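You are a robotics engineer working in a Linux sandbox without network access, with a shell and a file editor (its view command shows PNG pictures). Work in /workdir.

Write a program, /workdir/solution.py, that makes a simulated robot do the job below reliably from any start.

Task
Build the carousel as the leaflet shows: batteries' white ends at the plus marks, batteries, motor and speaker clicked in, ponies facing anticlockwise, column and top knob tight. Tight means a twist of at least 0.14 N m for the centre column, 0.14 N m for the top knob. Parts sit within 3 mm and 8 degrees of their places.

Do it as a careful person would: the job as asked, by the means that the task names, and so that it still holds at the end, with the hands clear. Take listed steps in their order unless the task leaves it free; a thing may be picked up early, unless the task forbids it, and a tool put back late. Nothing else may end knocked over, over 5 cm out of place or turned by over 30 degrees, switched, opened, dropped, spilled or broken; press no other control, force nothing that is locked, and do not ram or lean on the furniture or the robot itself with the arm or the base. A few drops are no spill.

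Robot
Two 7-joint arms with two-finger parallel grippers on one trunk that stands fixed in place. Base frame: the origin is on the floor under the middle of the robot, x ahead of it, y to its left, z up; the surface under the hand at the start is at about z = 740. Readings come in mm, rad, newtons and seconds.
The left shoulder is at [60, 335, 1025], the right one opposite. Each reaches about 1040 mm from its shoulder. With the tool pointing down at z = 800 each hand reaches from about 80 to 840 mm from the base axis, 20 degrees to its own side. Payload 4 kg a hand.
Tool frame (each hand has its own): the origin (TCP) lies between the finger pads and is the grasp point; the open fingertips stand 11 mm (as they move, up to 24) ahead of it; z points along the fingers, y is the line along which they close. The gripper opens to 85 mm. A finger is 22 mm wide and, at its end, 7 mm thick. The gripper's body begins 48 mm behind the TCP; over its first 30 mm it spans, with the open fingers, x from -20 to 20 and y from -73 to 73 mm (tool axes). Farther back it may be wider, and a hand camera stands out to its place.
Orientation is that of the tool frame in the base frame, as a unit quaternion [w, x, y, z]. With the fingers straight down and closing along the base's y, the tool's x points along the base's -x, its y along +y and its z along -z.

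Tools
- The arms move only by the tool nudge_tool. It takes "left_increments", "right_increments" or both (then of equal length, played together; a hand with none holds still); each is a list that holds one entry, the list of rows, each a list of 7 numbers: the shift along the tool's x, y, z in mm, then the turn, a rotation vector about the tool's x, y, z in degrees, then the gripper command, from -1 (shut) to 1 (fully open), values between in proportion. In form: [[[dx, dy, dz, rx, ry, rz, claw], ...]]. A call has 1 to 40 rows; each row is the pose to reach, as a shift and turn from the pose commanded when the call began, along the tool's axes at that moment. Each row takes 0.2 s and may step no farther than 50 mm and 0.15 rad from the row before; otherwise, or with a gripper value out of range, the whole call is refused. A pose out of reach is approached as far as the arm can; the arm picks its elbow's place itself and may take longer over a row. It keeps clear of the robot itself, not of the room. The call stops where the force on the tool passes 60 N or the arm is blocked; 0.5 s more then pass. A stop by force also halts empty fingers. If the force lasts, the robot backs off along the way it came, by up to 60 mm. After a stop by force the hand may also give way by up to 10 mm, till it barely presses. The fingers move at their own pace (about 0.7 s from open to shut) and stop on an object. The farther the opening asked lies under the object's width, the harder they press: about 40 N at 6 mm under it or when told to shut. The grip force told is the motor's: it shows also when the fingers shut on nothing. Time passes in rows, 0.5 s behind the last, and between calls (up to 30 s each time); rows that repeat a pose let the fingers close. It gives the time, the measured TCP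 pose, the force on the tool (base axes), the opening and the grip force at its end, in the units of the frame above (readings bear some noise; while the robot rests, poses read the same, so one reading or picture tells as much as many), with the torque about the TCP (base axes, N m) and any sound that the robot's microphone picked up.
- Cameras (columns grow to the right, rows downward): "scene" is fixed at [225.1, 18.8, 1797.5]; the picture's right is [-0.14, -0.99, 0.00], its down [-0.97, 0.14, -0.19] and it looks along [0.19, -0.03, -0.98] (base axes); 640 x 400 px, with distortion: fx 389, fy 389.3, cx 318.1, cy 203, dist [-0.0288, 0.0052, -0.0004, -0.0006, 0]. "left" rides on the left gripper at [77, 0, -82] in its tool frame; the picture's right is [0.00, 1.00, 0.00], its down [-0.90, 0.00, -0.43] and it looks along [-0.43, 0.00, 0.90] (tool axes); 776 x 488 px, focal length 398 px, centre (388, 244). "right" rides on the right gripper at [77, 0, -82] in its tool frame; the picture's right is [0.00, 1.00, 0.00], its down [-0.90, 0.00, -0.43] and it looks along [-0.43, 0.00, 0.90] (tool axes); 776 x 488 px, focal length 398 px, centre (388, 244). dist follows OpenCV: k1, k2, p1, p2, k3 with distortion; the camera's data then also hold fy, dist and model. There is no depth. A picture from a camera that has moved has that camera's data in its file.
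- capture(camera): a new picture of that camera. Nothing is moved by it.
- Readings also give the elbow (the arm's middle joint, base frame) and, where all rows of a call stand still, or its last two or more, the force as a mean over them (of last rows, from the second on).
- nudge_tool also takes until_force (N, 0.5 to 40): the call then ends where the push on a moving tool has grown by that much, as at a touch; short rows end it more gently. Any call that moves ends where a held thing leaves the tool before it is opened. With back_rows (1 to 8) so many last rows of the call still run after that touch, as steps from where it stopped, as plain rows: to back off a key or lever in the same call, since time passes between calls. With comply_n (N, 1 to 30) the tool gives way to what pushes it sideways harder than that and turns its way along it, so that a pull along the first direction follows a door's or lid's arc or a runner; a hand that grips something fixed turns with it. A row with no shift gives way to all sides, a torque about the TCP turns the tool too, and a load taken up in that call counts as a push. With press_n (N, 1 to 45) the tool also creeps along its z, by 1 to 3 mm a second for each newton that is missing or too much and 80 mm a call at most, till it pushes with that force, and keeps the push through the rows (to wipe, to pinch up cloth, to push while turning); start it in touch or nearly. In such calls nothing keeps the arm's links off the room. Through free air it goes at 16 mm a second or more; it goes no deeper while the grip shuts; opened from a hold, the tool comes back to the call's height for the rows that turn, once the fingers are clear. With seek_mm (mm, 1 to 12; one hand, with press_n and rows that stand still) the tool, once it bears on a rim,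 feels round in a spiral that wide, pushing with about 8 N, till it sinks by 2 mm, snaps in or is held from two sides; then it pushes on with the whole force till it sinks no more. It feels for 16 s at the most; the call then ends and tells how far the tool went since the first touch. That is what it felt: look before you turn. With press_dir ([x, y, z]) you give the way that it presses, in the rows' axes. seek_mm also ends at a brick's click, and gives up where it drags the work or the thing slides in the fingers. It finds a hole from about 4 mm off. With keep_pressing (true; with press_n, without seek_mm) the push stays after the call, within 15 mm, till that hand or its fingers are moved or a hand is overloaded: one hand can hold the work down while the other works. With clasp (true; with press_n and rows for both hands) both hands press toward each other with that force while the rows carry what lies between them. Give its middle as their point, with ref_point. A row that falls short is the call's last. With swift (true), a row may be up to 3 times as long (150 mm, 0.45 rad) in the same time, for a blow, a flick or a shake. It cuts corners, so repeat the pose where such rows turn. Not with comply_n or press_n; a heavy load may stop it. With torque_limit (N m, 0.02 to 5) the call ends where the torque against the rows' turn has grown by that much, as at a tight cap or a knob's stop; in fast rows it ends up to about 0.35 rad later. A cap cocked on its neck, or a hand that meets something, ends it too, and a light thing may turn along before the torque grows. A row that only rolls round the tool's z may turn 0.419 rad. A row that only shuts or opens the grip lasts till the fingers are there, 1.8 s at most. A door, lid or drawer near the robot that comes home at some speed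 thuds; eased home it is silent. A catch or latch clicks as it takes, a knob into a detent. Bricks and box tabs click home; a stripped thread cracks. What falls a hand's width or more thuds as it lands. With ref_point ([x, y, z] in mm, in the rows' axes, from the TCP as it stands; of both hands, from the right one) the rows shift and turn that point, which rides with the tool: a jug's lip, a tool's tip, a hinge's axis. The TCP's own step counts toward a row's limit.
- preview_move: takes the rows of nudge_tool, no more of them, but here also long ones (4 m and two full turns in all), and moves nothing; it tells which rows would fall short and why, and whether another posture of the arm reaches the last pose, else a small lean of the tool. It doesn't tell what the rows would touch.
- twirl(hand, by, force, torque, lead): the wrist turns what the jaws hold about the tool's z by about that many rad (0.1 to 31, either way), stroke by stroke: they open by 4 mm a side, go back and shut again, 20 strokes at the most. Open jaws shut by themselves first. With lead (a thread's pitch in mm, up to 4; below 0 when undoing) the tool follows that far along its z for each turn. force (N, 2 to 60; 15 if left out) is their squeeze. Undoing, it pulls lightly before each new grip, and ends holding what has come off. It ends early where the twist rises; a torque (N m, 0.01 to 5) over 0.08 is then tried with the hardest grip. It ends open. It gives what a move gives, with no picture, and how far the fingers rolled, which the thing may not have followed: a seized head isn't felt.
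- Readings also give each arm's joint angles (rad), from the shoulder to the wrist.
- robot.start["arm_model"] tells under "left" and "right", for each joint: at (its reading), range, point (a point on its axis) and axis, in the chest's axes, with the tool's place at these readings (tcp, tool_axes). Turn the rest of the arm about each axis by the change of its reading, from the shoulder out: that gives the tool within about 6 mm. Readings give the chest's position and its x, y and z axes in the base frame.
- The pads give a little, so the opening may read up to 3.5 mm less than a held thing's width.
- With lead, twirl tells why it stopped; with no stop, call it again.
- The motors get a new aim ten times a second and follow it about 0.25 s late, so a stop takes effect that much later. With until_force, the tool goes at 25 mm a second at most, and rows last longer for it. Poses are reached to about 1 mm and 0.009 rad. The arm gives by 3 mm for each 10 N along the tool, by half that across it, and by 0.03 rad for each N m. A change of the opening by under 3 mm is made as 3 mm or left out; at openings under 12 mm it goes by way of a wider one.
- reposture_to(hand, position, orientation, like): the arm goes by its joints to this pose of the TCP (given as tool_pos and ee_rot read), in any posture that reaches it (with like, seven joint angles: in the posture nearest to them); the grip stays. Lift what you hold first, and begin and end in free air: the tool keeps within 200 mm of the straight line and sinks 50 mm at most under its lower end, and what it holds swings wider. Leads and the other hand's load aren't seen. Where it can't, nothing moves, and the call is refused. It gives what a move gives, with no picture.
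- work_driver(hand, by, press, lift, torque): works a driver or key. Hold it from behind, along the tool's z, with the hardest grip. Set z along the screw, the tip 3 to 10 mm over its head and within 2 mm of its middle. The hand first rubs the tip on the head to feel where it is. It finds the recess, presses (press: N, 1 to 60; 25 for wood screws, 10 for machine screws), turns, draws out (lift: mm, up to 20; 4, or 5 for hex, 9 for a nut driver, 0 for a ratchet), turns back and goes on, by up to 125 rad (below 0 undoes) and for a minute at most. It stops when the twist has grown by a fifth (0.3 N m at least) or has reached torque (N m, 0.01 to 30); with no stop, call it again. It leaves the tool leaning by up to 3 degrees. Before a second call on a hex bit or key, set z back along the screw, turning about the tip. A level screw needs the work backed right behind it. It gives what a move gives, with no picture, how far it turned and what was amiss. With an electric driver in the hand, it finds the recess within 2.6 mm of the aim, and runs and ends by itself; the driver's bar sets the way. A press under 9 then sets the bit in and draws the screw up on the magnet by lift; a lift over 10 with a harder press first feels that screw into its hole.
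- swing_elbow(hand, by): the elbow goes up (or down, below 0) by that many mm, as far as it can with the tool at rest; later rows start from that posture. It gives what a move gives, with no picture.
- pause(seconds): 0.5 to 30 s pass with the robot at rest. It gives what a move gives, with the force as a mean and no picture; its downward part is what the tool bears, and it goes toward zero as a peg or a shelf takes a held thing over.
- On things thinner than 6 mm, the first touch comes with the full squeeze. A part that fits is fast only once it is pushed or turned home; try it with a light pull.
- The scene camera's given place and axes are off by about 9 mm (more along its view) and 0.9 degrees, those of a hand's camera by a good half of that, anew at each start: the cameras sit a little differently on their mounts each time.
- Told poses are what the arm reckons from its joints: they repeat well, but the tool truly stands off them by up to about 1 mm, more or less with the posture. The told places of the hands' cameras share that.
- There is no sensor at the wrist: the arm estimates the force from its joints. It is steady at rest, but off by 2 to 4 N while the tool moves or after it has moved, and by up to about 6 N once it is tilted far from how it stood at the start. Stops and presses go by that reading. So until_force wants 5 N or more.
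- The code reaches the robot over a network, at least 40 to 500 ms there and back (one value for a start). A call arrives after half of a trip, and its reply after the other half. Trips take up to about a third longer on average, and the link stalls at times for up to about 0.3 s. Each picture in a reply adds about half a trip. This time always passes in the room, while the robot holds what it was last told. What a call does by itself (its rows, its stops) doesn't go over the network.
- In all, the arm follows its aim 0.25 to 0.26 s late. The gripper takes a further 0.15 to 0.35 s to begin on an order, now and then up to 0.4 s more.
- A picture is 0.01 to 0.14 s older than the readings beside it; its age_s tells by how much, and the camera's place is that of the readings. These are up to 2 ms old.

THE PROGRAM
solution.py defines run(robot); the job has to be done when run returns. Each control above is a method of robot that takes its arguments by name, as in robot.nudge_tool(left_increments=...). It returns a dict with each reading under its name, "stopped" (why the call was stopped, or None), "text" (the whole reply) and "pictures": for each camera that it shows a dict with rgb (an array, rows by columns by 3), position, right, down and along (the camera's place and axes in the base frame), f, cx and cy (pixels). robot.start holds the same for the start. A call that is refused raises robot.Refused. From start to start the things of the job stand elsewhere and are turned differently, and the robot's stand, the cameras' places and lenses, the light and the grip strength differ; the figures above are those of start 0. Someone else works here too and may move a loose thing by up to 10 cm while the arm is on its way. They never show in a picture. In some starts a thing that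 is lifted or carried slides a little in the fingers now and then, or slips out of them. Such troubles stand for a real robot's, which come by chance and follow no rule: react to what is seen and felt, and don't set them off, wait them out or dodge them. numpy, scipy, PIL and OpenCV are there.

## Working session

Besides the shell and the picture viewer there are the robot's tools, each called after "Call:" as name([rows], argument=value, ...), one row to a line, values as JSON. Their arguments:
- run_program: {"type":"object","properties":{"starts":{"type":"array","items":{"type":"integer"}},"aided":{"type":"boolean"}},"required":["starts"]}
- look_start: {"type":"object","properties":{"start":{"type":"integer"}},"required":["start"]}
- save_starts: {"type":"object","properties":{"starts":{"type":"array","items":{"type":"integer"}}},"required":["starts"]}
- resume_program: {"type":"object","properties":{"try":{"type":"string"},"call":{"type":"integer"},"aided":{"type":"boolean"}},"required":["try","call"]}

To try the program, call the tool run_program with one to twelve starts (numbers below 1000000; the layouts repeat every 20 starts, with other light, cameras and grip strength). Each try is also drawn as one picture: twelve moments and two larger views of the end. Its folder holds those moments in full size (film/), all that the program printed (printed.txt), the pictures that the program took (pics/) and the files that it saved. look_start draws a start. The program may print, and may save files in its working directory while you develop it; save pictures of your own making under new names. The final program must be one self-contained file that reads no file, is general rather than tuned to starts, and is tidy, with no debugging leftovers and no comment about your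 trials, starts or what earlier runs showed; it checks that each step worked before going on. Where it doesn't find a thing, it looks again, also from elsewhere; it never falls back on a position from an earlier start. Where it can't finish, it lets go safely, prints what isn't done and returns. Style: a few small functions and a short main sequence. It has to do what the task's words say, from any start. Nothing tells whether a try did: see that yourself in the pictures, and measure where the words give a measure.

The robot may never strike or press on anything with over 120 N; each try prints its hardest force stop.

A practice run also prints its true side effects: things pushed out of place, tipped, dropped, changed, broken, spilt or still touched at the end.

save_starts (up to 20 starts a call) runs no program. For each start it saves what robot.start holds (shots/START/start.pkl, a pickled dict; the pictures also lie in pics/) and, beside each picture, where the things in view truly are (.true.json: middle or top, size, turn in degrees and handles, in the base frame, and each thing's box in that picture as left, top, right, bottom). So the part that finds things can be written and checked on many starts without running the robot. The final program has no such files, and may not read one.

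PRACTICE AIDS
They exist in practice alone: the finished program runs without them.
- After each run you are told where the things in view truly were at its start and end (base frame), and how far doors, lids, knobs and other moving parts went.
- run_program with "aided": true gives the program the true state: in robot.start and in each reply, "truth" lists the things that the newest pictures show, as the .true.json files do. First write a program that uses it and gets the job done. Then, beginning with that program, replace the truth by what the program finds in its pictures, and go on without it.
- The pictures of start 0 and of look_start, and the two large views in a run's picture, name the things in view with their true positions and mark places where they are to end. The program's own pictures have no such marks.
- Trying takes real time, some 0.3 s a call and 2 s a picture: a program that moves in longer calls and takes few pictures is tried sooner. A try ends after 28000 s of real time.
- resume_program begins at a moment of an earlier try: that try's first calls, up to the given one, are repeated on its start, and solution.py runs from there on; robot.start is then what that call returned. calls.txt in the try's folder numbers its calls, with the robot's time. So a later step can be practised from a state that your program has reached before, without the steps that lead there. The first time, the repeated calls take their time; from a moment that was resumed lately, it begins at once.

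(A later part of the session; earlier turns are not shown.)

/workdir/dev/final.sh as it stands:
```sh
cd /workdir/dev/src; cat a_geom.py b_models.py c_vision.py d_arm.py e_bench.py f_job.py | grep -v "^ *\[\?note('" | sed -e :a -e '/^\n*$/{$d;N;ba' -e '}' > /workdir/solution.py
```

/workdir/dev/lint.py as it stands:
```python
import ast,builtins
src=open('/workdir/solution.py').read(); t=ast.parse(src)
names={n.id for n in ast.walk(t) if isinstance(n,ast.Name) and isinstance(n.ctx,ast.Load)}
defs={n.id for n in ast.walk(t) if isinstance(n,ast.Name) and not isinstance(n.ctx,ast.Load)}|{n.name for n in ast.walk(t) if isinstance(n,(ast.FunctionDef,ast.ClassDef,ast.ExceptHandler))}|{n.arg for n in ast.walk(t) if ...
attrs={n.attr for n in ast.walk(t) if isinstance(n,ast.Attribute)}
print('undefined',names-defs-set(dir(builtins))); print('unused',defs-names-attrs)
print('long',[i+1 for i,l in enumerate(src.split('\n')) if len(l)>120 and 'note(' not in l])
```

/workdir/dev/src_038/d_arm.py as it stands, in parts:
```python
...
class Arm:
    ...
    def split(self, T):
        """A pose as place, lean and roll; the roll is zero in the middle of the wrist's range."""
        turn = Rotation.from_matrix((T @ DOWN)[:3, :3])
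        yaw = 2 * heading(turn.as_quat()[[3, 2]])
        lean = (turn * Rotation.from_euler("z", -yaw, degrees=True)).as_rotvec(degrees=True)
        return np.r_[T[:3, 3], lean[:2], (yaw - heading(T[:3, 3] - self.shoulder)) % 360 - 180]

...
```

```bash
cd /workdir/dev && cat src/f_job.py
```

```text
# ---------------------------------------------------------------- choosing a grip

LEANS = (0, 4, -4, 8, -8, 14, -14, 20, -20)
CRAMPED = 100.0
IMPOSSIBLE = 1000.0


@dataclass
class Plan:
    """A move of a thing: the tool's pose in the thing's frame, the width gripped (none in a push) and its last pose."""
    cost: float
    thing: Thing = None
    arm: Arm = None
    grip: np.ndarray = None
    width: float = 0.0
    target: np.ndarray = None
    final: bool = False


def cheapest(plans):
    return min(plans, key=lambda plan: plan.cost, default=Plan(np.inf))


def dearer(plan, by):
    return replace(plan, cost=plan.cost + by)


def opening_for(thing, width):
    """A part that has been handled is measured from all sides, and may lie in a tight spot."""
    return width + (7 if thing.handled else 14)


def grip_at(kind, turn, lean, along=0.0, aside=0.0, lower=0.0):
    """The tool's pose in a part's frame, told against the place where the fingertips usually go."""
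    tips = pose(*kind.tips) @ pose(along, 0, 9 * abs(np.sin(np.radians(lean))) - lower, turn)
    return tips @ pose(aside, pitch=180 + lean) @ pose(z=-TIP)


def upright_grips(thing, step):
    """Ways to grip a thing for a step, or just to shift it: the tool's pose in its frame, the width and a cost."""
    kind = thing.kind
    leans = [0] if step and step.fastening == "screw" else LEANS
    for lean, aside in product(leans, (0, 6, -6) if thing.handled and not step else [0]):
        for turn, skew in product(kind.grips, range(-kind.leeway, kind.leeway + 1, 15)):
            yield grip_at(kind, turn + skew, lean, 0, aside), kind.width, (skew / 17) ** 2 + abs(aside)
        for (along, turn, width), flip in product(() if step else kind.spare_grips, (0, 180)):
            yield grip_at(kind, turn + flip, lean, along, aside), width, 3 + abs(aside) / 3


def fallen_grips(thing):
    """The same for a fallen thing. A squat one is taken round its middle, a long one aslant."""
    kind = thing.kind
    if kind.squat:
        for turn, lean in product(range(0, 360, 90), LEANS):
            axes = pose(yaw=yaw_of(thing.pose @ pose(yaw=thing.upper_side + 90)) + turn)
            low, high = np.percentile(apply(inv(axes), thing.corners), (0, 100), axis=0)
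            tool = axes @ pose(*(low + high) / 2, pitch=180 + lean) @ pose(z=3 - TIP)
            yield inv(thing.pose) @ tool, high[1] - low[1], 0
        return
    for side, lean, lower in product((1, -1), range(20, 91, 5), range(0, kind.shank + 1, 15)):
        raised = 11 * np.cos(np.radians(lean)) - min(kind.width / 2 + 1.5, 9.3)
        turn = thing.upper_side + 90 - 90 * side
        yield grip_at(kind, turn, side * lean, 0, side * raised, lower), kind.width, lower / 8


def pose_cost(arm, T, rise, points, tight, roomy):
    """How awkward it is for the arm to come straight down to this pose."""
    stretch, lean = arm.stretch(pose(z=rise) @ T), tilt_of(T @ DOWN)
    bearing, roll = heading(T[:3, 3] - arm.shoulder), abs(arm.split(T)[5])
    if not 300 < stretch < REACH or roll > MAX_ROLL - 3 or lean > 58 or -arm.sign * T[1, 3] > MAX_ACROSS:
        return IMPOSSIBLE
    touching, near = ((gaps(apply(T, points)) < 0).sum() for gaps in (tight, roomy))
    return (max(0, stretch - 680) / 20 + (roll / 100) ** 4 + max(0, -arm.sign * bearing - 45) / 8 + lean / 4
            + CRAMPED * (touching > 0) + 3 * min(30, touching) + 0.2 * near)


def plan_move(bench, thing, target, step=None):
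    """The best way for one arm to take the thing to the target, or to a pose that looks the same."""
    def putting_cost(arm, T, width):
        key = arm, width, tuple(T.round(3).flat)
        if key not in known:
            known[key] = pose_cost(arm, T, step.entry if step else 15, hand_points(width + 4.5), *reliefs)
        return known[key]

    reliefs, known, picks = (bench.relief(0.5, thing), bench.relief(10, thing)), {}, []
    grips = fallen_grips(thing) if thing.fallen else upright_grips(thing, step)
    for arm, (grip, width, cost) in product(bench.arms, grips):
        cost += pose_cost(arm, thing.pose @ grip, 25, hand_points(opening_for(thing, width)), *reliefs)
        for change in [pose(z=-TIP) @ inv(grip) @ failed @ pose(z=TIP) for failed in thing.failed]:
            cost += 9 * (abs(change[1, 1]) > 0.85 and norm(change[:3, 3]) < 8)
        picks.append(Plan(cost, thing, arm, grip, width, final=bool(step)))
    ends = [target @ pose(yaw=spin) for spin in range(0, 360 if tilt_of(target) < 3 else 1, thing.kind.period or 15)]
    best = Plan(np.inf)
    for plan, end in product(sorted(picks, key=lambda plan: plan.cost), ends):
        if plan.cost < min(best.cost, IMPOSSIBLE):
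            cost = putting_cost(plan.arm, end @ plan.grip, plan.width)
            best = cheapest([best, dearer(replace(plan, target=end), cost)])
    return best


def free_places(bench, thing, near, radius):
    """A few places, well apart, where the bare mat has room for the thing."""
    places, gaps = lattice(range(340, 661, 20), range(-400, 401, 20), TABLE), bench.relief(8, thing)
    disc = np.vstack([ring(r, 0, 16) for r in np.linspace(5, radius + 15, 5)])
    bare = [np.prod(spot_match([view], TABLE_TOP, disc, places), axis=0) for view in bench.views.values()]
    chosen = []
    for place in sorted(places[np.max(bare, axis=0) > 0.85], key=lambda place: apart(place, near)):
        if gaps(apply(place, disc[:, :3])).min() > -1 and all(apart(place, other) > 50 for other in chosen):
            chosen.append(place)
    return chosen[:8]


def plan_relays(bench, thing, step, seat):
    """Moves that stand the thing on the mat, where it can be gripped anew for the step."""
    start = thing.pose
    for place in free_places(bench, thing, pose(480), thing.kind.radius):
        for turn in range(0, thing.kind.period or 1, 60):
            first = plan_move(bench, thing, place @ pose(yaw=yaw_of(start) + turn))
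            if first.cost < IMPOSSIBLE:
                thing.pose = first.target
                second, thing.pose = plan_move(bench, thing, seat, step), start
                yield dearer(first, second.cost + 10)


def plan_layings(bench, thing):
    """Moves that lay a fallen thing crosswise in the open: a pony on its side, a squat part upright if it can be."""
    kind, tilt = thing.kind, tilt_of(thing.pose)
    places = free_places(bench, thing, pose(520), max(kind.radius, kind.height / 2 - 10))
    pitches = [(max(0, tilt - 70), 0), (tilt, 28)] if kind.squat else [(80 if thing.on_nose else 90, 0)]
    for (pitch, cost), roll in product(pitches, (40, -40) if thing.on_nose else [0]):
        lying = pose(pitch=pitch) @ pose(z=-kind.height / 2, yaw=180 - thing.upper_side + roll)
        height = max(16 * kind.squat, -apply(lying, np.vstack(kind.solids))[:, 2].min())
        for place, turn in product(places, (90, -90)):
            yield dearer(plan_move(bench, thing, place @ pose(z=height, yaw=turn) @ lying), cost)


def plan_pushes(bench, thing):
    """Moves that push a thing out of a tight spot with the shut fingertips."""
    def overlap(gaps, move):
        return (gaps(foot + move) < 0).mean()

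    tight, roomy, wide = (bench.relief(margin, thing) for margin in (0.5, 10, 25))
    foot = np.insert(thing.corners[:, :2], 2, max(TABLE, thing.corners[:, 2].min()) + 2.5, axis=1)
    for bearing, length in product(range(0, 360, 15), (25, 70)):
        way = pose(*(foot.min(0) + foot.max(0)) / 2, bearing)
        moves, behind = np.linspace(0, length, 6)[:, None] * way[:3, 0], apply(inv(way), foot)[:, 0].min() - 14
        cost = 40 * sum(overlap(tight, move) for move in moves[1:]) + 30 * overlap(wide, moves[-1]) - length / 10
        for arm, turn, lean in product(bench.arms, range(0, 360, 90), (0, 20, -20)):
            tool = way @ pose(behind, 0, abs(lean) / 5, turn, 180 + lean) @ pose(z=-TIP)
            strain = max(pose_cost(arm, pose(*move) @ tool, 25, hand_points(0), tight, roomy) for move in moves)
            yield Plan(cost + strain, thing, arm, inv(thing.pose) @ tool, target=pose(*moves[-1]) @ thing.pose)


def plan_fitting(bench, thing, step):
    """The best first move toward the step's seat: straight there, by way of the mat, or out of a tight spot."""
    seat = bench.built(step.anchor).pose @ step.seat
    hides_seat = thing.kind.radius > 40 and apart(thing.pose, seat) < 100
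    plan = Plan(np.inf) if thing.fallen or hides_seat else plan_move(bench, thing, seat, step)
    if plan.cost > 22 and not thing.on_nose:
        plan = cheapest([plan, *plan_relays(bench, thing, step, seat)])
    if plan.cost > 55 and thing.fallen:
        plan = cheapest([plan, dearer(cheapest(plan_layings(bench, thing)), 55)])
    bother = 95 + 20 * thing.pushes - 40 * len(thing.failed)
    if plan.cost > bother and thing.handled:
        plan = cheapest([plan, dearer(cheapest(plan_pushes(bench, thing)), max(0, bother))])
    return plan


def plan_step(bench, step):
    """The best first move for the handiest part that the step can use. One that has been handled is seen to first."""
    things = bench.loose(step.kind)
    plans = [plan for thing in things if (plan := plan_fitting(bench, thing, step)).cost < IMPOSSIBLE]
    if not plans:
        for thing in things:
            thing.misses += 2
        raise Trouble(f"no {step.kind.name} was found within reach")
    return min(plans, key=lambda plan: (plan.thing.misses, not plan.thing.handled, plan.cost))


# ---------------------------------------------------------------- handling

PITCH = 1.0
TIGHT = 0.14
NUDGES = [(0, 0), (-0.7, 0), (0.7, 0), (-1.6, 0), (1.6, 0), (0, 0), (0, 0.8), (0, -0.8), (0, 1.6), (0, -1.6),
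          (-2.6, 0), (2.6, 0)]


def shut_on(arm, kind, width):
    arm.set_fingers(0)
    if abs(arm.width - width) > 3:
        raise Trouble(f"the fingers missed the {kind.name}")


def approach(bench, plan, opening):
    """Brings the fingers gently down beside the thing. Beside a fallen one they go as deep as they can."""
    arm, thing = plan.arm, plan.thing
    goal = thing.pose @ plan.grip
    points = apply(goal, hand_points(opening))
    height = max(thing.corners[:, 2].max() - points[:, 2].min(), -bench.relief(2, thing)(points).min())
    thing.handled = True
    arm.set_fingers(opening)
    travel(bench, arm, arm.within_reach(pose(z=height + 8) @ goal))
    if arm.slide(pose(z=-2.5 * thing.fallen) @ goal, 5, settle=1, until_force=10) and arm.tool[2, 3] > goal[2, 3] + 3:
        raise Trouble(f"the fingers met something beside the {thing.kind.name}")


def push(bench, plan):
    plan.thing.pushes += 1
    approach(bench, plan, 0)
    plan.arm.slide(plan.target @ plan.grip, 5, until_force=8)
    plan.thing.pose, plan.thing.failed = plan.arm.tool @ inv(plan.grip), []


def pick(bench, plan, lift=True):
    arm, thing = plan.arm, plan.thing
    thing.failed.append(plan.grip)
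    approach(bench, plan, max(13, opening_for(thing, plan.width)))
    shut_on(arm, thing.kind, plan.width)
    arm.load, arm.hold, arm.span, arm.clicked, thing.failed = thing, inv(plan.grip), plan.width, False, []
    note('gripped', thing.kind.name, arm.width, arm.reading('grasp_force'))
    if lift:
        arm.rise(22, 8)


def release(arm):
    """Lets go and draws the fingers up clear of the thing."""
    kind = arm.unload().kind
    arm.set_fingers(max(arm.width + 4.5, 13))
    arm.rise(kind.height - kind.tips[2] + 8)


def check_hold(arm, view):
    """Measures how the part sits in the fingers: as it was gripped, or slid if that fits the picture better."""
    kind, held, pads = arm.load.kind, view.tool @ arm.hold, view.tool @ pose(z=TIP - 5)
    T, share = refine([view], kind, held, (3, 0.5, 0.15, 0.5, 1, 3), 8, pads)
    for reach, sunk in product((8, 14, 24), range(0, kind.shank // 2 + 1, 7)):
        slid, better = refine([view], kind, held @ pose(z=-sunk), (3, 0.7, 2, 1.5, 5, 6), reach, pads)
        if better > share + 0.05:
            T, share = slid, better
    note('hold', kind.name, to_step(inv(pads) @ T @ inv(held) @ pads), share, view=view, kind=kind, T=T)
    if share > 0.35:
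        arm.hold = inv(view.tool) @ T
    view.hide(kind.solids, view.tool @ arm.hold)


def put_down(bench, arm, place):
    thing = arm.load
    travel(bench, arm, arm.within_reach(pose(z=20) @ place @ inv(arm.hold)))
    check_hold(arm, arm.look())
    arm.slide(arm.within_reach(pose(z=8) @ place @ inv(arm.hold)), settle=2)
    arm.sink(pose(z=-15) @ arm.aim, 6)
    release(arm)
    thing.pose = place


def relocate(bench, plan):
    """Moves a thing to another place on the table."""
    if plan.width:
        pick(bench, plan)
        put_down(bench, plan.arm, plan.target)
    else:
        push(bench, plan)


def line_up(bench, arm, step, seat):
    """Holds the part just above its seat, by a picture of both. Returns the tool's pose with the part seated."""
    anchor = bench.built(step.anchor)
    for height in (12, 20, 12):
        travel(bench, arm, arm.within_reach(pose(z=step.entry + height) @ anchor.pose @ seat @ inv(arm.hold)))
        view = arm.look()
        check_hold(arm, view)
        if step.kind.radius > 40 or sight(bench, view, anchor) < 10:
            return nearest_turn(step.kind, anchor.pose @ seat, arm.aim @ arm.hold) @ inv(arm.hold)
    anchor.misses += 1
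    raise Trouble(f"the {step.anchor.name} is not where it was")


def insert(bench, arm, step, seat):
    """Lowers the part into its seat, trying a little to each side if it catches."""
    for nudge in NUDGES:
        goal = line_up(bench, arm, step, seat) @ pose(*nudge)
        arm.slide(pose(z=step.entry) @ goal, settle=2)
        arm.sink(pose(z=-9) @ goal, 6 if step.fastening else 10)
        note('insert', step.kind.name, nudge, arm.tool[:3, 3] - goal[:3, 3], arm.clicked, 'z', (arm.tool @ arm.hold)[2, 3] - TABLE)
        if -5 < arm.tool[2, 3] - goal[2, 3] < step.slack or arm.clicked:
            return
    raise Trouble(f"the {step.kind.name} did not go in")


def click_in(arm):
    """Presses the part home: in the grip, rubbing it to and fro if it catches, and then with the closed fingertips."""
    kind, start = arm.load.kind, arm.aim
    for shift in (0, 2, -2):
        if not arm.clicked and kind is not MOTOR:
            arm.sink(pose(z=-18) @ start @ pose(shift), 24, 1.5)
    release(arm)
    for force in (25, 32, 39):
        if not arm.clicked:
            above = arm.aim
            arm.set_fingers(0)
            arm.sink(pose(z=-10 - 0.65 * force) @ above, force, 1.5)
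            arm.slide(above)
    if not arm.clicked:
        raise Trouble(f"the {kind.name} did not click in")


def press_and_turn(arm, axis, sweep, limit):
    """Turns clockwise about the upright axis, pressing so that the base stays put. Tells whether the limit came."""
    start = pose(z=arm.tool[2, 3] - arm.aim[2, 3] - 5) @ arm.aim
    turns = np.r_[0, np.linspace(0, sweep, int(sweep / 8.3) + 2)]
    return arm.follow([axis @ pose(z=-PITCH * a / 360, yaw=-a) @ inv(axis) @ start for a in turns], torque_limit=limit)


def proven_twist(twists):
    """The mean twist of the last strokes, if it shows that the part is tight. Fewer readings need a wider margin."""
    for number, margin in ((2, 1.5), (4, 1.15), (7, 1.0)):
        if (mean := sum(twists[-number:]) / number) > margin * TIGHT:
            return mean
    return 0.0


def screw_down(arm):
    """Turns the part stroke by stroke till it is tight. The twist is the torque that goes when the fingers open."""
    kind, axis, height, twists = arm.unload().kind, level(arm.aim @ arm.hold), arm.tool[2, 3], [0.0]
    for _ in range(40):
        roll, stiff = arm.split(arm.aim)[5], twists[-1] > 0.5 * TIGHT
        if stiff or press_and_turn(arm, axis, max(1, roll + MAX_ROLL - 20), 0.22):
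            press_and_turn(arm, axis, 45 if stiff and twists[-1] < 1.5 * TIGHT else 15, 0.7)
        loaded, rolled = arm.reading("moment")[2], arm.split(arm.aim)[5]
        arm.set_fingers(kind.width + 8)
        twists.append(loaded - arm.reading("moment")[2])
        note('stroke', roll, arm.split(arm.tool)[[2, 5]], height, 'twist', twists[-1])
        if twist := proven_twist(twists):
            print(f"The {kind.name} is tight, at a twist of {twist:.2f} N m.")
            arm.rise(kind.height - kind.tips[2] + 13)
            return
        height -= PITCH * (roll - rolled) / 360 * (not stiff)
        arm.slide(arm.join(np.r_[axis[:2, 3], height, 0, 0, rolled if rolled > -60 else MAX_ROLL - 5]))
        shut_on(arm, kind, kind.width)
    raise Trouble(f"the {kind.name} did not get tight")


def fasten(arm, step):
    """Clicks or screws the part in, and lets it go. A part that may be on its thread is not picked up again."""
    if step.fastening == "click":
        click_in(arm)
    elif step.fastening == "screw":
        try:
            screw_down(arm)
        except Trouble as trouble:
            raise Failure(trouble) from trouble
    else:
        release(arm)


def is_seated(bench, arm, step, seat, thing):
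    """Tells whether a picture shows the part in its seat."""
    anchor = bench.built(step.anchor)
    for sidestep in SIDESTEPS:
        thing.pose = anchor.pose @ seat
        view = view_of(bench, arm, thing, arm.aim, sidestep)
        if thing.kind.radius < 40:
            sight(bench, view.behind([thing]), anchor)
        T, share = refine([view], thing.kind, anchor.pose @ seat, (20, 20, 0, 0, 0, 3))
        miss = to_step(inv(anchor.pose @ seat) @ T)
        note('confirm', miss, share, view=view, kind=thing.kind, T=T)
        if share > 0.4 and norm(miss[:2]) < 3 + thing.kind.radius // 40 * 3 and abs(miss[5]) < 8:
            return True
    return False


# ---------------------------------------------------------------- the job

TRIES = 9


def bring_near(bench):
    """Shifts the base a little if no arm could well stand upright over the finished carousel."""
    def stretch(T):
        return min(arm.stretch(T @ pose(z=215) @ DOWN) for arm in bench.arms)

    base = bench.built(BASE)
    gaps = bench.relief(6, base)
    places = [pose(*shift) @ bench.home for r in (0, 20, 30, 40) for shift in ring(r, 0)[:, :2]]
    places = [T for T in places if gaps(apply(T, ring(BASE.radius, 0, 90)[:, :3])).min() > -1]
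    place = min(places + [base.pose], key=stretch)
    if stretch(base.pose) > max(REACH - 15, stretch(place) + 5):
        plan = plan_move(bench, base, place)
        note('near', stretch(base.pose), stretch(place), plan.cost)
        if plan.cost < 30:
            inspect(bench, plan.arm, base, base.pose @ plan.grip)
            relocate(bench, plan)


def prepare(bench, step):
    """Gets a part to where it can go straight to its seat. Returns the plan for that, and the seat on the anchor."""
    anchor = bench.built(step.anchor)
    for _ in range(8):
        find_again(bench, step.kind, anchor)
        plan = plan_step(bench, step)
        note('plan', step.kind.name, plan.arm.side, plan.cost, plan.final, plan.width, plan.arm.split(plan.thing.pose @ plan.grip).round(), plan.arm.split(plan.target @ plan.grip).round())
        seat = inv(anchor.pose) @ plan.target
        if plan.final and (step.kind.radius > 40 or step is STEPS[0]):
            if not inspect(bench, plan.arm, anchor, plan.target @ plan.grip):
                continue
        if not inspect(bench, plan.arm, plan.thing, plan.thing.pose @ plan.grip):
            continue
        if plan.final:
            return plan, seat
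        relocate(bench, plan)
    raise Trouble(f"the {step.kind.name} could not be gripped as it is needed")


def fit_part(bench, step):
    """Takes a loose part to its seat, fastens it there and checks it."""
    if step.kind in (BATTERY, GEAR):
        bring_near(bench)
    plan, seat = prepare(bench, step)
    away = norm((inv(bench.built(step.anchor).pose @ seat) @ plan.thing.pose)[:3, 3])
    on_thread = step.fastening == "screw" and away < step.slack
    pick(bench, plan, lift=not on_thread)
    if not on_thread:
        insert(bench, plan.arm, step, seat)
    fasten(plan.arm, step)
    if not is_seated(bench, plan.arm, step, seat, plan.thing):
        if not step.fastening:
            raise Trouble(f"the {step.kind.name} is not in its place")
        print(f"The {step.kind.name} was felt to be fast, but no picture confirms its place.")
    bench.build(plan.thing, bench.built(step.anchor).pose @ seat)


def get_ready(bench):
    """Calibrates both cameras on the large parts, and then finds everything."""
    bench.views.clear()
    survey(bench, [BASE, TURNTABLE, CANOPY, COLUMN, LEAFLET])
    for arm in reversed(bench.arms):
        calibrate(bench, arm)
    bench.things.clear()
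    survey(bench, PARTS + FIXTURES)
    bench.home = bench.built(BASE).pose


def set_aside(bench, arm):
    """Sets the held thing down on a free place of the mat or, if the way there is blocked, leaves it where it is."""
    thing = arm.load
    reliefs = bench.relief(0.5, thing), bench.relief(10, thing)
    places = [thing.pose] if thing.pose[2, 3] < TABLE + 2 and tilt_of(thing.pose) < 3 else []
    for place in free_places(bench, thing, arm.aim, thing.kind.radius):
        places += [place @ pose(yaw=turn) for turn in range(0, 360, 45)]
    costs = [pose_cost(arm, T @ inv(arm.hold), 20, hand_points(arm.width + 14), *reliefs) for T in places]
    try:
        put_down(bench, arm, places[np.argmin(np.maximum(costs, 15))] if places else level(thing.pose))
    finally:
        if arm.load:
            arm.unload()


def let_go(bench):
    for arm in bench.arms:
        if arm.load:
            set_aside(bench, arm)
        elif arm.opening == 0:
            arm.set_fingers(arm.width + 13)


def persist(bench, action, *arguments):
    """Runs the action; after any trouble it lets go and begins anew."""
    for _ in range(TRIES):
        try:
            let_go(bench)
            return action(bench, *arguments)
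        except Trouble as trouble:
            print(f"Trouble: {trouble}.")
    raise Failure(f"{TRIES} tries did not work")


def run(robot):
    bench, to_do = Bench(robot), list(STEPS)
    try:
        persist(bench, get_ready)
        while to_do:
            persist(bench, fit_part, to_do[0])
            to_do.pop(0)
        print("The carousel is built.")
    except Failure as failure:
        print(f"Giving up, as {failure}. Not done: {', '.join(step.kind.name for step in to_do)}.")
    for arm in bench.arms:
        with suppress(Failure):
            persist(bench, park, arm)
```

```bash
cd /workdir/dev && cp -r src src_048 && sh final.sh && python lint.py; wc -l ../solution.py; grep -n "note(\|truth\|open(" ../solution.py | head; md5sum ../solution.py
```

```text
undefined set()
unused {'run', '_', '__init__'}
long []
1690 ../solution.py
0fb39bd3ba6ba14fcbb46beb577ea2ad  ../solution.py
```

Call:
run_program(starts=[210,211,212,213,214,215])

```text
start 210: the program ran to its end; ended at 1292 s after 548 calls; force stops 0; side effects: none; picture: runs/049_start210/film.png
truly, at the start (base frame, mm): carousel base middle [622.0, 184.0, 768.0], turned -155.0 degrees; crown gear middle [357.0, -168.0, 748.0], turned 75.0 degrees; turntable middle [616.0, 414.0, 748.0], turned 89.0 degrees; pony middle [431.0, 461.0, 787.0], turned -103.0 degrees; pony middle [416.0, 397.0, 787.0], turned -103.0 degrees; pony middle [401.0, 333.0, 787.0], turned -103.0 degrees; pony middle [479.0, 450.0, 787.0], turned -103.0 degrees; pony middle [464.0, 386.0, 787.0], turned -103.0 degrees; pony middle [450.0, 322.0, 787.0], turned -103.0 degrees; striped canopy middle [560.0, -41.0, 760.0], turned 4.0 degrees; collar middle [501.0, -246.0, 744.0],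 turned -174.0 degrees; battery middle [365.0, 115.0, 747.0], turned -119.0 degrees; battery middle [550.0, -317.0, 747.0], turned 180.0 degrees; carousel motor middle [488.0, 110.0, 747.0], turned -2.0 degrees; speaker middle [420.0, 179.0, 746.0], turned -131.0 degrees; centre column middle [664.0, -171.0, 801.0], turned -69.0 degrees
truly, at the end (base frame, mm): carousel base middle [625.0, 183.0, 768.0], turned -151.0 degrees; turntable middle [625.0, 183.0, 778.0], turned 89.0 degrees; striped canopy middle [624.0, 183.0, 872.0], turned 85.0 degrees; collar middle [625.0, 183.0, 896.0], turned -134.0 degrees; top knob middle [625.0, 183.0, 915.0], turned 66.0 degrees; bridge plate middle [497.0, -495.0, 746.0], turned -93.0 degrees; pony stand middle [440.0, 392.0, 747.0], turned -103.0 degrees; green plug middle [527.0, 730.0, 747.0], turned -90.0 degrees; winch case middle [597.0, -490.0, 763.0], turned -88.0 degrees
Trouble: the fingers missed the speaker.
The centre column is tight, at a twist of 0.28 N m.
The top knob is tight, at a twist of 0.22 N m.
The carousel is built.

start 211: the program ran to its end; ended at 921 s after 424 calls; force stops 0; side effects: none; picture: runs/049_start211/film.png
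truly, at the start (base frame, mm): carousel base middle [515.0, -47.0, 768.0], turned -109.0 degrees; crown gear middle [396.0, -288.0, 748.0], turned -68.0 degrees; turntable middle [612.0, 247.0, 748.0], turned 136.0 degrees; pony middle [351.0, 257.0, 787.0], turned -91.0 degrees; pony middle [350.0, 191.0, 787.0], turned -91.0 degrees; pony middle [348.0, 125.0, 787.0], turned -91.0 degrees; pony middle [401.0, 256.0, 787.0], turned -91.0 degrees; pony middle [400.0, 190.0, 787.0], turned -91.0 degrees; pony middle [398.0, 124.0, 787.0], turned -91.0 degrees; striped canopy middle [546.0, -261.0, 760.0], turned -94.0 degrees; collar middle [511.0, -396.0, 744.0], turned 97.0 degrees; battery middle [324.0, -326.0, 747.0], turned -142.0 degrees; battery middle [400.0, -379.0, 747.0], turned -166.0 degrees; carousel motor middle [300.0, -47.0, 747.0], turned -67.0 degrees; speaker middle [375.0, -64.0, 746.0], turned -110.0 degrees; centre column middle [636.0, -403.0, 801.0], turned -93.0 degrees
truly, at the end (base frame, mm): carousel base middle [519.0, -42.0, 768.0], turned -109.0 degrees; turntable middle [519.0, -42.0, 778.0], turned 130.0 degrees; striped canopy middle [519.0, -41.0, 872.0], turned -111.0 degrees; collar middle [519.0, -41.0, 896.0], turned 120.0 degrees; top knob middle [519.0, -42.0, 915.0], turned -172.0 degrees; green plug middle [477.0, 530.0, 747.0], turned -90.0 degrees; bridge plate middle [447.0, -695.0, 746.0], turned -93.0 degrees; winch case middle [547.0, -690.0, 763.0], turned -88.0 degrees
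The centre column is tight, at a twist of 0.27 N m.
The top knob is tight, at a twist of 0.23 N m.
The carousel is built.

start 212: the program ran to its end; ended at 1464 s after 523 calls; force stops 0; side effects: none; picture: runs/049_start212/film.png
truly, at the start (base frame, mm): carousel base middle [519.0, 21.0, 768.0], turned -93.0 degrees; crown gear middle [683.0, -119.0, 748.0], turned -150.0 degrees; turntable middle [609.0, 234.0, 748.0], turned -96.0 degrees; pony middle [418.0, 289.0, 787.0], turned -91.0 degrees; pony middle [417.0, 223.0, 787.0], turned -91.0 degrees; pony middle [416.0, 157.0, 787.0], turned -91.0 degrees; pony middle [468.0, 288.0, 787.0], turned -91.0 degrees; pony middle [467.0, 222.0, 787.0], turned -91.0 degrees; pony middle [466.0, 156.0, 787.0], turned -91.0 degrees; striped canopy middle [541.0, -231.0, 760.0], turned -84.0 degrees; collar middle [627.0, -455.0, 744.0], turned -132.0 degrees; battery middle [395.0, 5.0, 747.0], turned -23.0 degrees; battery middle [525.0, -349.0, 747.0], turned -57.0 degrees; carousel motor middle [344.0, 51.0, 747.0], turned -148.0 degrees; speaker middle [360.0, 161.0, 746.0], turned -77.0 degrees; centre column middle [690.0, -364.0, 801.0], turned -110.0 degrees
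truly, at the end (base frame, mm): carousel base middle [522.0, 22.0, 768.0], turned -98.0 degrees; turntable middle [522.0, 22.0, 778.0], turned -98.0 degrees; pony middle [529.0, 76.0, 816.0], turned 172.0 degrees; pony middle [472.0, 1.0, 816.0], turned -67.0 degrees; pony middle [567.0, -9.0, 816.0], turned 52.0 degrees; pony middle [480.0, 55.0, 816.0], turned -128.0 degrees; pony middle [518.0, -32.0, 816.0], turned -8.0 degrees; striped canopy middle [522.0, 22.0, 872.0], turned -39.0 degrees; centre column middle [522.0, 22.0, 847.0], turned -98.0 degrees; top knob middle [522.0, 22.0, 915.0], turned -68.0 degrees; green plug middle [527.0, 580.0, 747.0], turned -90.0 degrees; bridge plate middle [497.0, -645.0, 746.0], turned -93.0 degrees; winch case middle [597.0, -640.0, 763.0], turned -88.0 degrees; pony stand middle [441.0, 223.0, 747.0], turned -91.0 degrees
Trouble: the turntable slipped out of the fingers.
The centre column is tight, at a twist of 0.23 N m.
Trouble: the pony slipped out of the fingers.
Trouble: the canopy slipped out of the fingers.
Trouble: the collar slipped out of the fingers.
The top knob is tight, at a twist of 0.25 N m.
The carousel is built.

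start 213: the program ran to its end; ended at 2024 s after 748 calls; force stops 0; side effects: none; picture: runs/049_start213/film.png
truly, at the start (base frame, mm): carousel base middle [539.0, 146.0, 768.0], turned 81.0 degrees; crown gear middle [383.0, -9.0, 748.0], turned -1.0 degrees; turntable middle [532.0, 365.0, 748.0], turned -85.0 degrees; pony middle [297.0, 335.0, 787.0], turned -93.0 degrees; pony middle [294.0, 269.0, 787.0], turned -93.0 degrees; pony middle [291.0, 203.0, 787.0], turned -93.0 degrees; pony middle [346.0, 333.0, 787.0], turned -93.0 degrees; pony middle [344.0, 267.0, 787.0], turned -93.0 degrees; pony middle [341.0, 201.0, 787.0], turned -93.0 degrees; striped canopy middle [618.0, -83.0, 760.0], turned -90.0 degrees; collar middle [450.0, -160.0, 744.0], turned -21.0 degrees; battery middle [376.0, -139.0, 747.0], turned -66.0 degrees; battery middle [473.0, -51.0, 751.0], turned 31.0 degrees; carousel motor middle [285.0, 52.0, 747.0], turned 45.0 degrees; speaker middle [375.0, 127.0, 746.0], turned -17.0 degrees; centre column middle [602.0, -217.0, 801.0], turned -93.0 degrees
truly, at the end (base frame, mm): carousel base middle [554.0, 114.0, 768.0], turned 62.0 degrees; turntable middle [554.0, 113.0, 778.0], turned -119.0 degrees; pony middle [424.0, 47.0, 746.0], turned 179.0 degrees; pony middle [437.0, -16.0, 747.0], turned -14.0 degrees; pony middle [642.0, 182.0, 746.0], turned 175.0 degrees; pony middle [512.0, 222.0, 746.0], turned -93.0 degrees; pony middle [450.0, 182.0, 746.0], turned -102.0 degrees; striped canopy middle [555.0, 114.0, 872.0], turned -60.0 degrees; collar middle [555.0, 114.0, 896.0], turned -7.0 degrees; centre column middle [554.0, 114.0, 847.0], turned -117.0 degrees; top knob middle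 [554.0, 114.0, 915.0], turned 77.0 degrees; bridge plate middle [447.0, -495.0, 746.0], turned -93.0 degrees; winch case middle [547.0, -490.0, 763.0], turned -88.0 degrees; green plug middle [477.0, 730.0, 747.0], turned -90.0 degrees; pony stand middle [318.0, 268.0, 747.0], turned -92.0 degrees
Trouble: the base is not where it was.
The centre column is tight, at a twist of 0.38 N m.
Trouble: the pony slipped out of the fingers.
Trouble: the pony is not in its place.
Trouble: the pony is not in its place.
The top knob is tight, at a twist of 0.34 N m.
The carousel is built.

start 214: the program ran to its end; ended at 1162 s after 491 calls; force stops 0; side effects: none; picture: runs/049_start214/film.png
truly, at the start (base frame, mm): carousel base middle [694.0, 55.0, 768.0], turned -92.0 degrees; crown gear middle [606.0, -397.0, 748.0], turned 132.0 degrees; turntable middle [709.0, 266.0, 748.0], turned -106.0 degrees; pony middle [445.0, 309.0, 787.0], turned -73.0 degrees; pony middle [465.0, 245.0, 787.0], turned -73.0 degrees; pony middle [484.0, 182.0, 787.0], turned -73.0 degrees; pony middle [493.0, 323.0, 787.0], turned -73.0 degrees; pony middle [513.0, 260.0, 787.0], turned -73.0 degrees; pony middle [532.0, 197.0, 787.0], turned -73.0 degrees; striped canopy middle [656.0, -193.0, 760.0], turned 176.0 degrees; collar middle [786.0, -328.0, 744.0], turned 64.0 degrees; battery middle [454.0, -170.0, 747.0], turned -82.0 degrees; battery middle [465.0, -231.0, 747.0], turned 90.0 degrees; carousel motor middle [430.0, -42.0, 747.0], turned 163.0 degrees; speaker middle [524.0, 55.0, 746.0], turned 167.0 degrees; centre column middle [704.0, -337.0, 801.0], turned -114.0 degrees
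truly, at the end (base frame, mm): carousel base middle [660.0, 74.0, 768.0], turned -93.0 degrees; turntable middle [660.0, 73.0, 778.0], turned -93.0 degrees; striped canopy middle [660.0, 73.0, 872.0], turned -155.0 degrees; collar middle [660.0, 73.0, 896.0], turned 87.0 degrees; top knob middle [660.0, 74.0, 915.0], turned 168.0 degrees; bridge plate middle [597.0, -595.0, 746.0], turned -93.0 degrees; green plug middle [627.0, 630.0, 747.0], turned -90.0 degrees; pony stand middle [488.0, 253.0, 747.0], turned -73.0 degrees; winch case middle [697.0, -590.0, 763.0], turned -88.0 degrees
The centre column is tight, at a twist of 0.29 N m.
The top knob is tight, at a twist of 0.18 N m.
The carousel is built.

start 215: the program ran to its end; ended at 936 s after 389 calls; force stops 0; side effects: none; picture: runs/049_start215/film.png
truly, at the start (base frame, mm): carousel base middle [562.0, 24.0, 768.0], turned -75.0 degrees; crown gear middle [703.0, -226.0, 748.0], turned -73.0 degrees; turntable middle [595.0, 292.0, 748.0], turned -24.0 degrees; pony middle [397.0, 327.0, 787.0], turned -94.0 degrees; pony middle [392.0, 261.0, 787.0], turned -94.0 degrees; pony middle [388.0, 195.0, 787.0], turned -94.0 degrees; pony middle [447.0, 324.0, 787.0], turned -94.0 degrees; pony middle [442.0, 258.0, 787.0], turned -94.0 degrees; pony middle [438.0, 192.0, 787.0], turned -94.0 degrees; striped canopy middle [559.0, -215.0, 760.0], turned 4.0 degrees; collar middle [604.0, -437.0, 744.0], turned 146.0 degrees; battery middle [359.0, 70.0, 747.0], turned -20.0 degrees; battery middle [416.0, -395.0, 747.0], turned 11.0 degrees; carousel motor middle [354.0, -47.0, 747.0], turned -17.0 degrees; speaker middle [431.0, -39.0, 746.0], turned 0.0 degrees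; centre column middle [557.0, -372.0, 801.0], turned -110.0 degrees
truly, at the end (base frame, mm): carousel base middle [561.0, 26.0, 768.0], turned -75.0 degrees; turntable middle [561.0, 25.0, 778.0], turned -15.0 degrees; pony middle [525.0, -15.0, 816.0], turned -45.0 degrees; pony middle [547.0, 78.0, 816.0], turned -164.0 degrees; pony middle [509.0, 39.0, 816.0], turned -105.0 degrees; pony middle [576.0, -26.0, 816.0], turned 15.0 degrees; striped canopy middle [560.0, 25.0, 872.0], turned 45.0 degrees; collar middle [561.0, 25.0, 896.0], turned -169.0 degrees; centre column middle [561.0, 26.0, 847.0], turned -109.0 degrees; top knob middle [561.0, 26.0, 915.0], turned -117.0 degrees; green plug middle [527.0, 580.0, 747.0], turned -90.0 degrees; bridge plate middle [497.0, -645.0, 746.0], turned -93.0 degrees; winch case middle [597.0, -640.0, 763.0], turned -88.0 degrees; pony stand middle [417.0, 260.0, 747.0], turned -94.0 degrees
The centre column is tight, at a twist of 0.42 N m.
The top knob is tight, at a twist of 0.23 N m.
The carousel is built.
```

View /workdir/runs/049_start213/film.png

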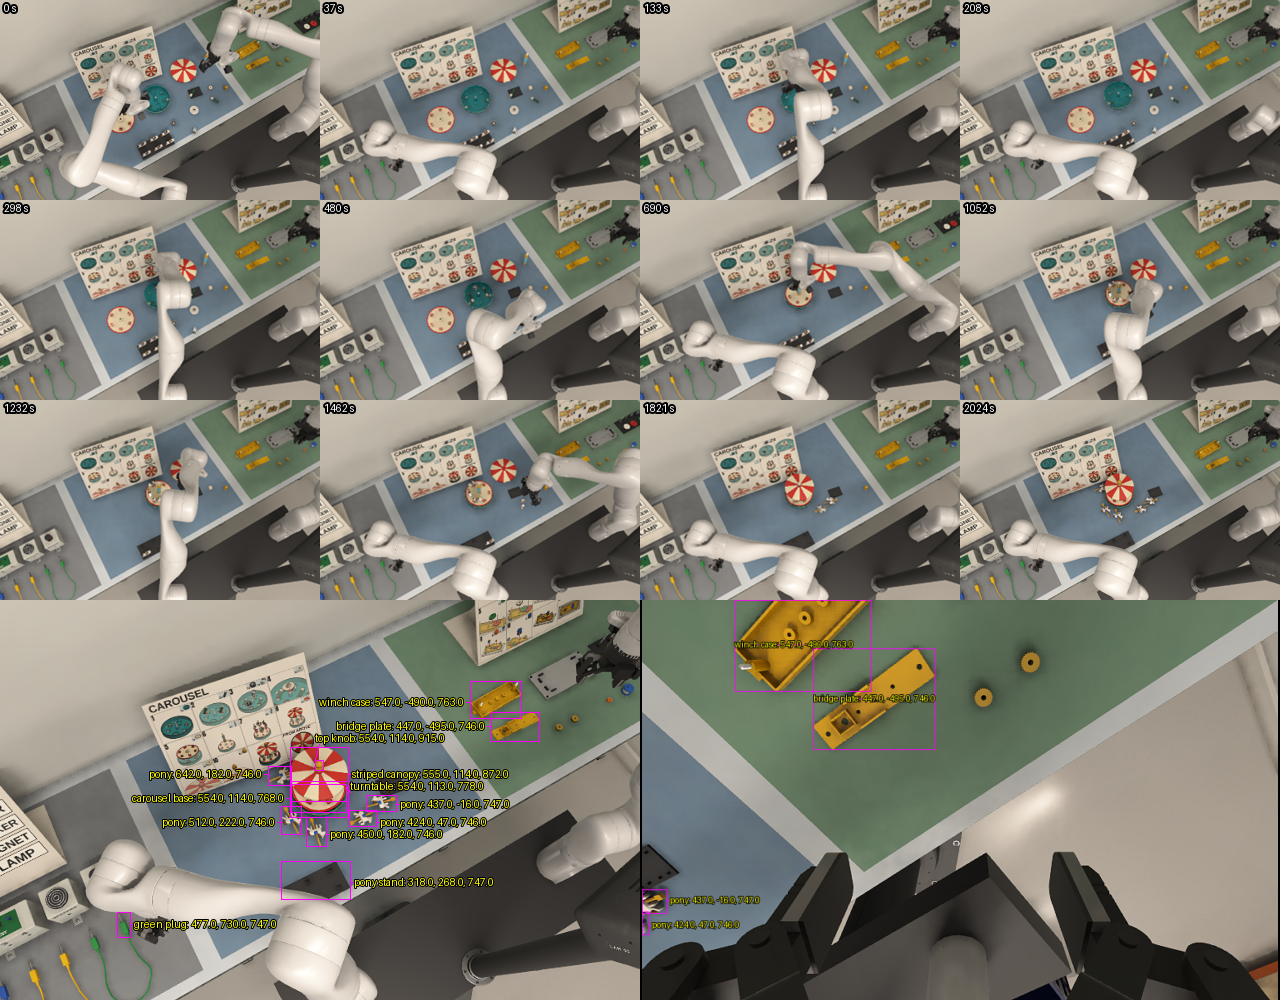

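```bash
cd /workdir/runs/049_start213; ls; ls film; ls pics | wc -l; sed -n 1,5p calls.txt; cat printed.txt; cat /workdir/dev/mont.py
```

```text
calls.txt
film
film.png
pics
printed.txt
solution.py
00_0s.png
01_37s.png
02_133s.png
03_208s.png
04_298s.png
05_480s.png
06_690s.png
07_1052s.png
08_1232s.png
09_1462s.png
10_1821s.png
11_2024s.png
378
1 7.1 s nudge_tool
2 13.3 s reposture_to
3 20.5 s nudge_tool
4 22.8 s nudge_tool
5 22.9 s capture
Trouble: the base is not where it was.
The centre column is tight, at a twist of 0.38 N m.
Trouble: the pony slipped out of the fingers.
Trouble: the pony is not in its place.
Trouble: the pony is not in its place.
The top knob is tight, at a twist of 0.34 N m.
The carousel is built.
import sys
from PIL import Image
def mont(files, out, cols=2, crop=None, scale=1, rot=False):
    ims=[Image.open(f).convert('RGB') for f in files]
    if crop: ims=[i.crop(crop) for i in ims]
    if rot: ims=[i.rotate(180) for i in ims]
    ims=[i.resize((int(i.width*scale),int(i.height*scale)),Image.LANCZOS) for i in ims]
    w,h=max(i.width for i in ims),max(i.height for i in ims)
    W=Image.new('RGB',(w*cols,h*((len(ims)+cols-1)//cols)))
    for k,i in enumerate(ims): W.paste(i,(w*(k%cols),h*(k//cols)))
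    W.save(out)
```

```bash
cd /workdir/runs/049_start213; ls pics | grep png | tr '\n' ' '; echo; grep -n capture calls.txt | awk -F: '{print $2}' | awk '{printf "%s@%s ", $1,$2}'
```

```text
000_left.png 000_right.png 000_scene.png 008_left.png 010_left.png 013_left.png 016_left.png 018_left.png 022_right.png 024_right.png 027_right.png 030_right.png 032_right.png 035_right.png 037_right.png 040_right.png 042_right.png 047_left.png 049_left.png 052_left.png 054_left.png 057_left.png 059_left.png 068_left.png 070_left.png 072_left.png 076_left.png 085_right.png 087_right.png 090_right.png 092_right.png 097_left.png 099_left.png 102_left.png 104_left.png 106_left.png 109_right.png 112_right.png 114_right.png 116_right.png 118_right.png 122_left.png 124_left.png 127_left.png 129_left.png 131_left.png 140_left.png 148_left.png 152_right.png 159_right.png 168_left.png 171_left.png 173_left.png 175_left.png 177_left.png 180_left.png 182_left.png 184_left.png 186_left.png 194_left.png 203_left.png 205_left.png 212_left.png 218_left.png 226_left.png 228_left.png 230_left.png 232_left.png 234_left.png 237_left.png 239_left.png 241_left.png 243_left.png 251_left.png 262_left.png 265_right.png 272_right.png 280_right.png 283_left.png 285_left.png 293_left.png 300_left.png 303_right.png 312_right.png 348_right.png 351_left.png 359_left.png 367_left.png 369_left.png 377_left.png 382_left.png 389_left.png 392_left.png 400_left.png 407_left.png 409_left.png 421_left.png 423_left.png 425_left.png 427_left.png 429_left.png 431_left.png 433_left.png 436_left.png 443_left.png 451_left.png 453_left.png 455_left.png 457_left.png 459_left.png 461_left.png 464_left.png 466_left.png 474_left.png 481_left.png 484_left.png 486_left.png 488_left.png 491_left.png 495_right.png 497_right.png 499_right.png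 502_right.png 510_right.png 518_left.png 521_left.png 523_left.png 525_left.png 528_left.png 531_right.png 533_right.png 535_right.png 537_right.png 545_right.png 552_right.png 554_right.png 557_right.png 559_right.png 562_left.png 565_left.png 567_left.png 570_left.png 573_left.png 577_right.png 579_right.png 581_right.png 583_right.png 591_right.png 599_right.png 601_right.png 603_right.png 605_right.png 607_right.png 609_right.png 611_right.png 613_right.png 621_right.png 628_right.png 630_right.png 638_right.png 645_right.png 648_right.png 656_right.png 664_right.png 666_right.png 668_right.png 670_right.png 673_left.png 675_left.png 678_left.png 680_left.png 682_left.png 685_left.png 687_left.png 690_left.png 693_left.png 703_left.png 710_left.png 712_left.png 714_left.png 721_left.png 728_left.png 730_left.png 737_left.png 742_left.png 749_left.png 753_right.png 760_right.png 806_right.png 
5@22.9 7@25.5 9@28.5 11@31.1 13@33.3 16@39.6 18@42.2 20@45.2 22@47.7 24@49.9 26@62.6 28@66.6 30@70.6 32@74.6 35@88.0 37@92.0 39@96.0 41@100.0 43@133.7 45@139.3 52@152.4 54@154.7 56@156.9 59@164.6 67@184.5 69@188.5 71@192.5 73@196.5 77@213.8 79@216.4 81@219.4 83@222.0 85@224.1 88@230.5 90@233.1 92@236.1 94@238.7 96@240.8 99@255.6 101@262.3 103@266.2 105@270.3 107@274.3 114@298.5 122@311.6 125@323.9 132@334.1 140@353.2 142@357.2 144@361.2 146@365.2 148@372.7 150@381.8 152@385.8 154@389.8 156@393.8 163@416.2 171@429.4 173@432.1 180@447.9 185@454.1 193@465.5 195@468.9 197@470.9 199@473.2 201@475.2 203@480.4 205@484.4 207@488.2 209@492.2 216@538.0 226@552.8 229@561.9 236@574.2 243@586.9 246@596.8 248@599.8 255@612.8 262@622.8 265@630.8 273@650.2 306@775.9 309@786.8 317@802.0 324@811.7 326@817.9 334@832.2 339@839.2 346@848.1 348@852.7 356@865.8 363@875.2 365@878.4 376@897.7 378@901.7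 380@905.5 382@909.5 384@936.1 386@940.1 388@943.9 390@947.9 397@985.3 404@998.5 406@1002.5 408@1006.3 410@1010.3 412@1044.8 414@1048.8 416@1052.6 418@1056.6 426@1094.8 433@1105.8 435@1109.8 437@1113.8 439@1117.8 442@1140.2 446@1156.5 448@1160.6 450@1164.6 452@1168.6 460@1208.7 468@1228.6 470@1232.6 472@1236.6 474@1240.6 477@1264.4 480@1274.2 482@1278.2 484@1282.2 486@1286.2 493@1323.5 500@1332.5 502@1334.5 505@1337.6 507@1339.6 510@1351.5 513@1356.6 515@1360.8 518@1365.9 520@1386.2 524@1403.4 526@1407.4 528@1411.5 530@1415.5 538@1449.5 545@1461.9 547@1465.9 549@1470.0 551@1474.0 553@1504.5 555@1508.5 557@1512.5 559@1516.5 566@1553.9 573@1563.4 575@1566.6 583@1582.0 590@1591.5 593@1597.3 601@1615.2 608@1624.8 610@1626.9 612@1629.1 614@1631.1 617@1645.1 619@1649.3 622@1654.4 624@1658.6 626@1681.7 629@1691.3 631@1695.5 634@1700.3 637@1705.7 646@1742.2 653@1751.1 655@1753.6 657@1756.5 664@1770.3 671@1781.5 673@1785.7 680@1801.0 685@1807.3 692@1817.1 695@1824.9 702@1840.9 747@2018.1 
```

```bash
cd /workdir/dev; cat > pm.py <<'E'
import sys,glob
from PIL import Image, ImageDraw
run=sys.argv[1]; a,b=int(sys.argv[2]),int(sys.argv[3]); st=int(sys.argv[4]) if len(sys.argv)>4 else 1
cols=int(sys.argv[5]) if len(sys.argv)>5 else 4
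fs=[f for f in sorted(glob.glob(f'/workdir/runs/{run}/pics/*.png')) if a<=int(f.split('/')[-1].split('_')[0])<=b][::st]
w=1600//cols; h=w*488//776
W=Image.new('RGB',(w*cols,h*((len(fs)+cols-1)//cols)))
for k,f in enumerate(fs):
    i=Image.open(f).convert('RGB').resize((w,h),Image.LANCZOS); ImageDraw.Draw(i).text((3,3),f.split('/')[-1],fill=(255,255,0))
    W.paste(i,(w*(k%cols),h*(k//cols)))
W.save(sys.argv[6] if len(sys.argv)>6 else '/tmp/a.png')
E
python pm.py 049_start213 348 461 1 4
```

```text
(no output)
```

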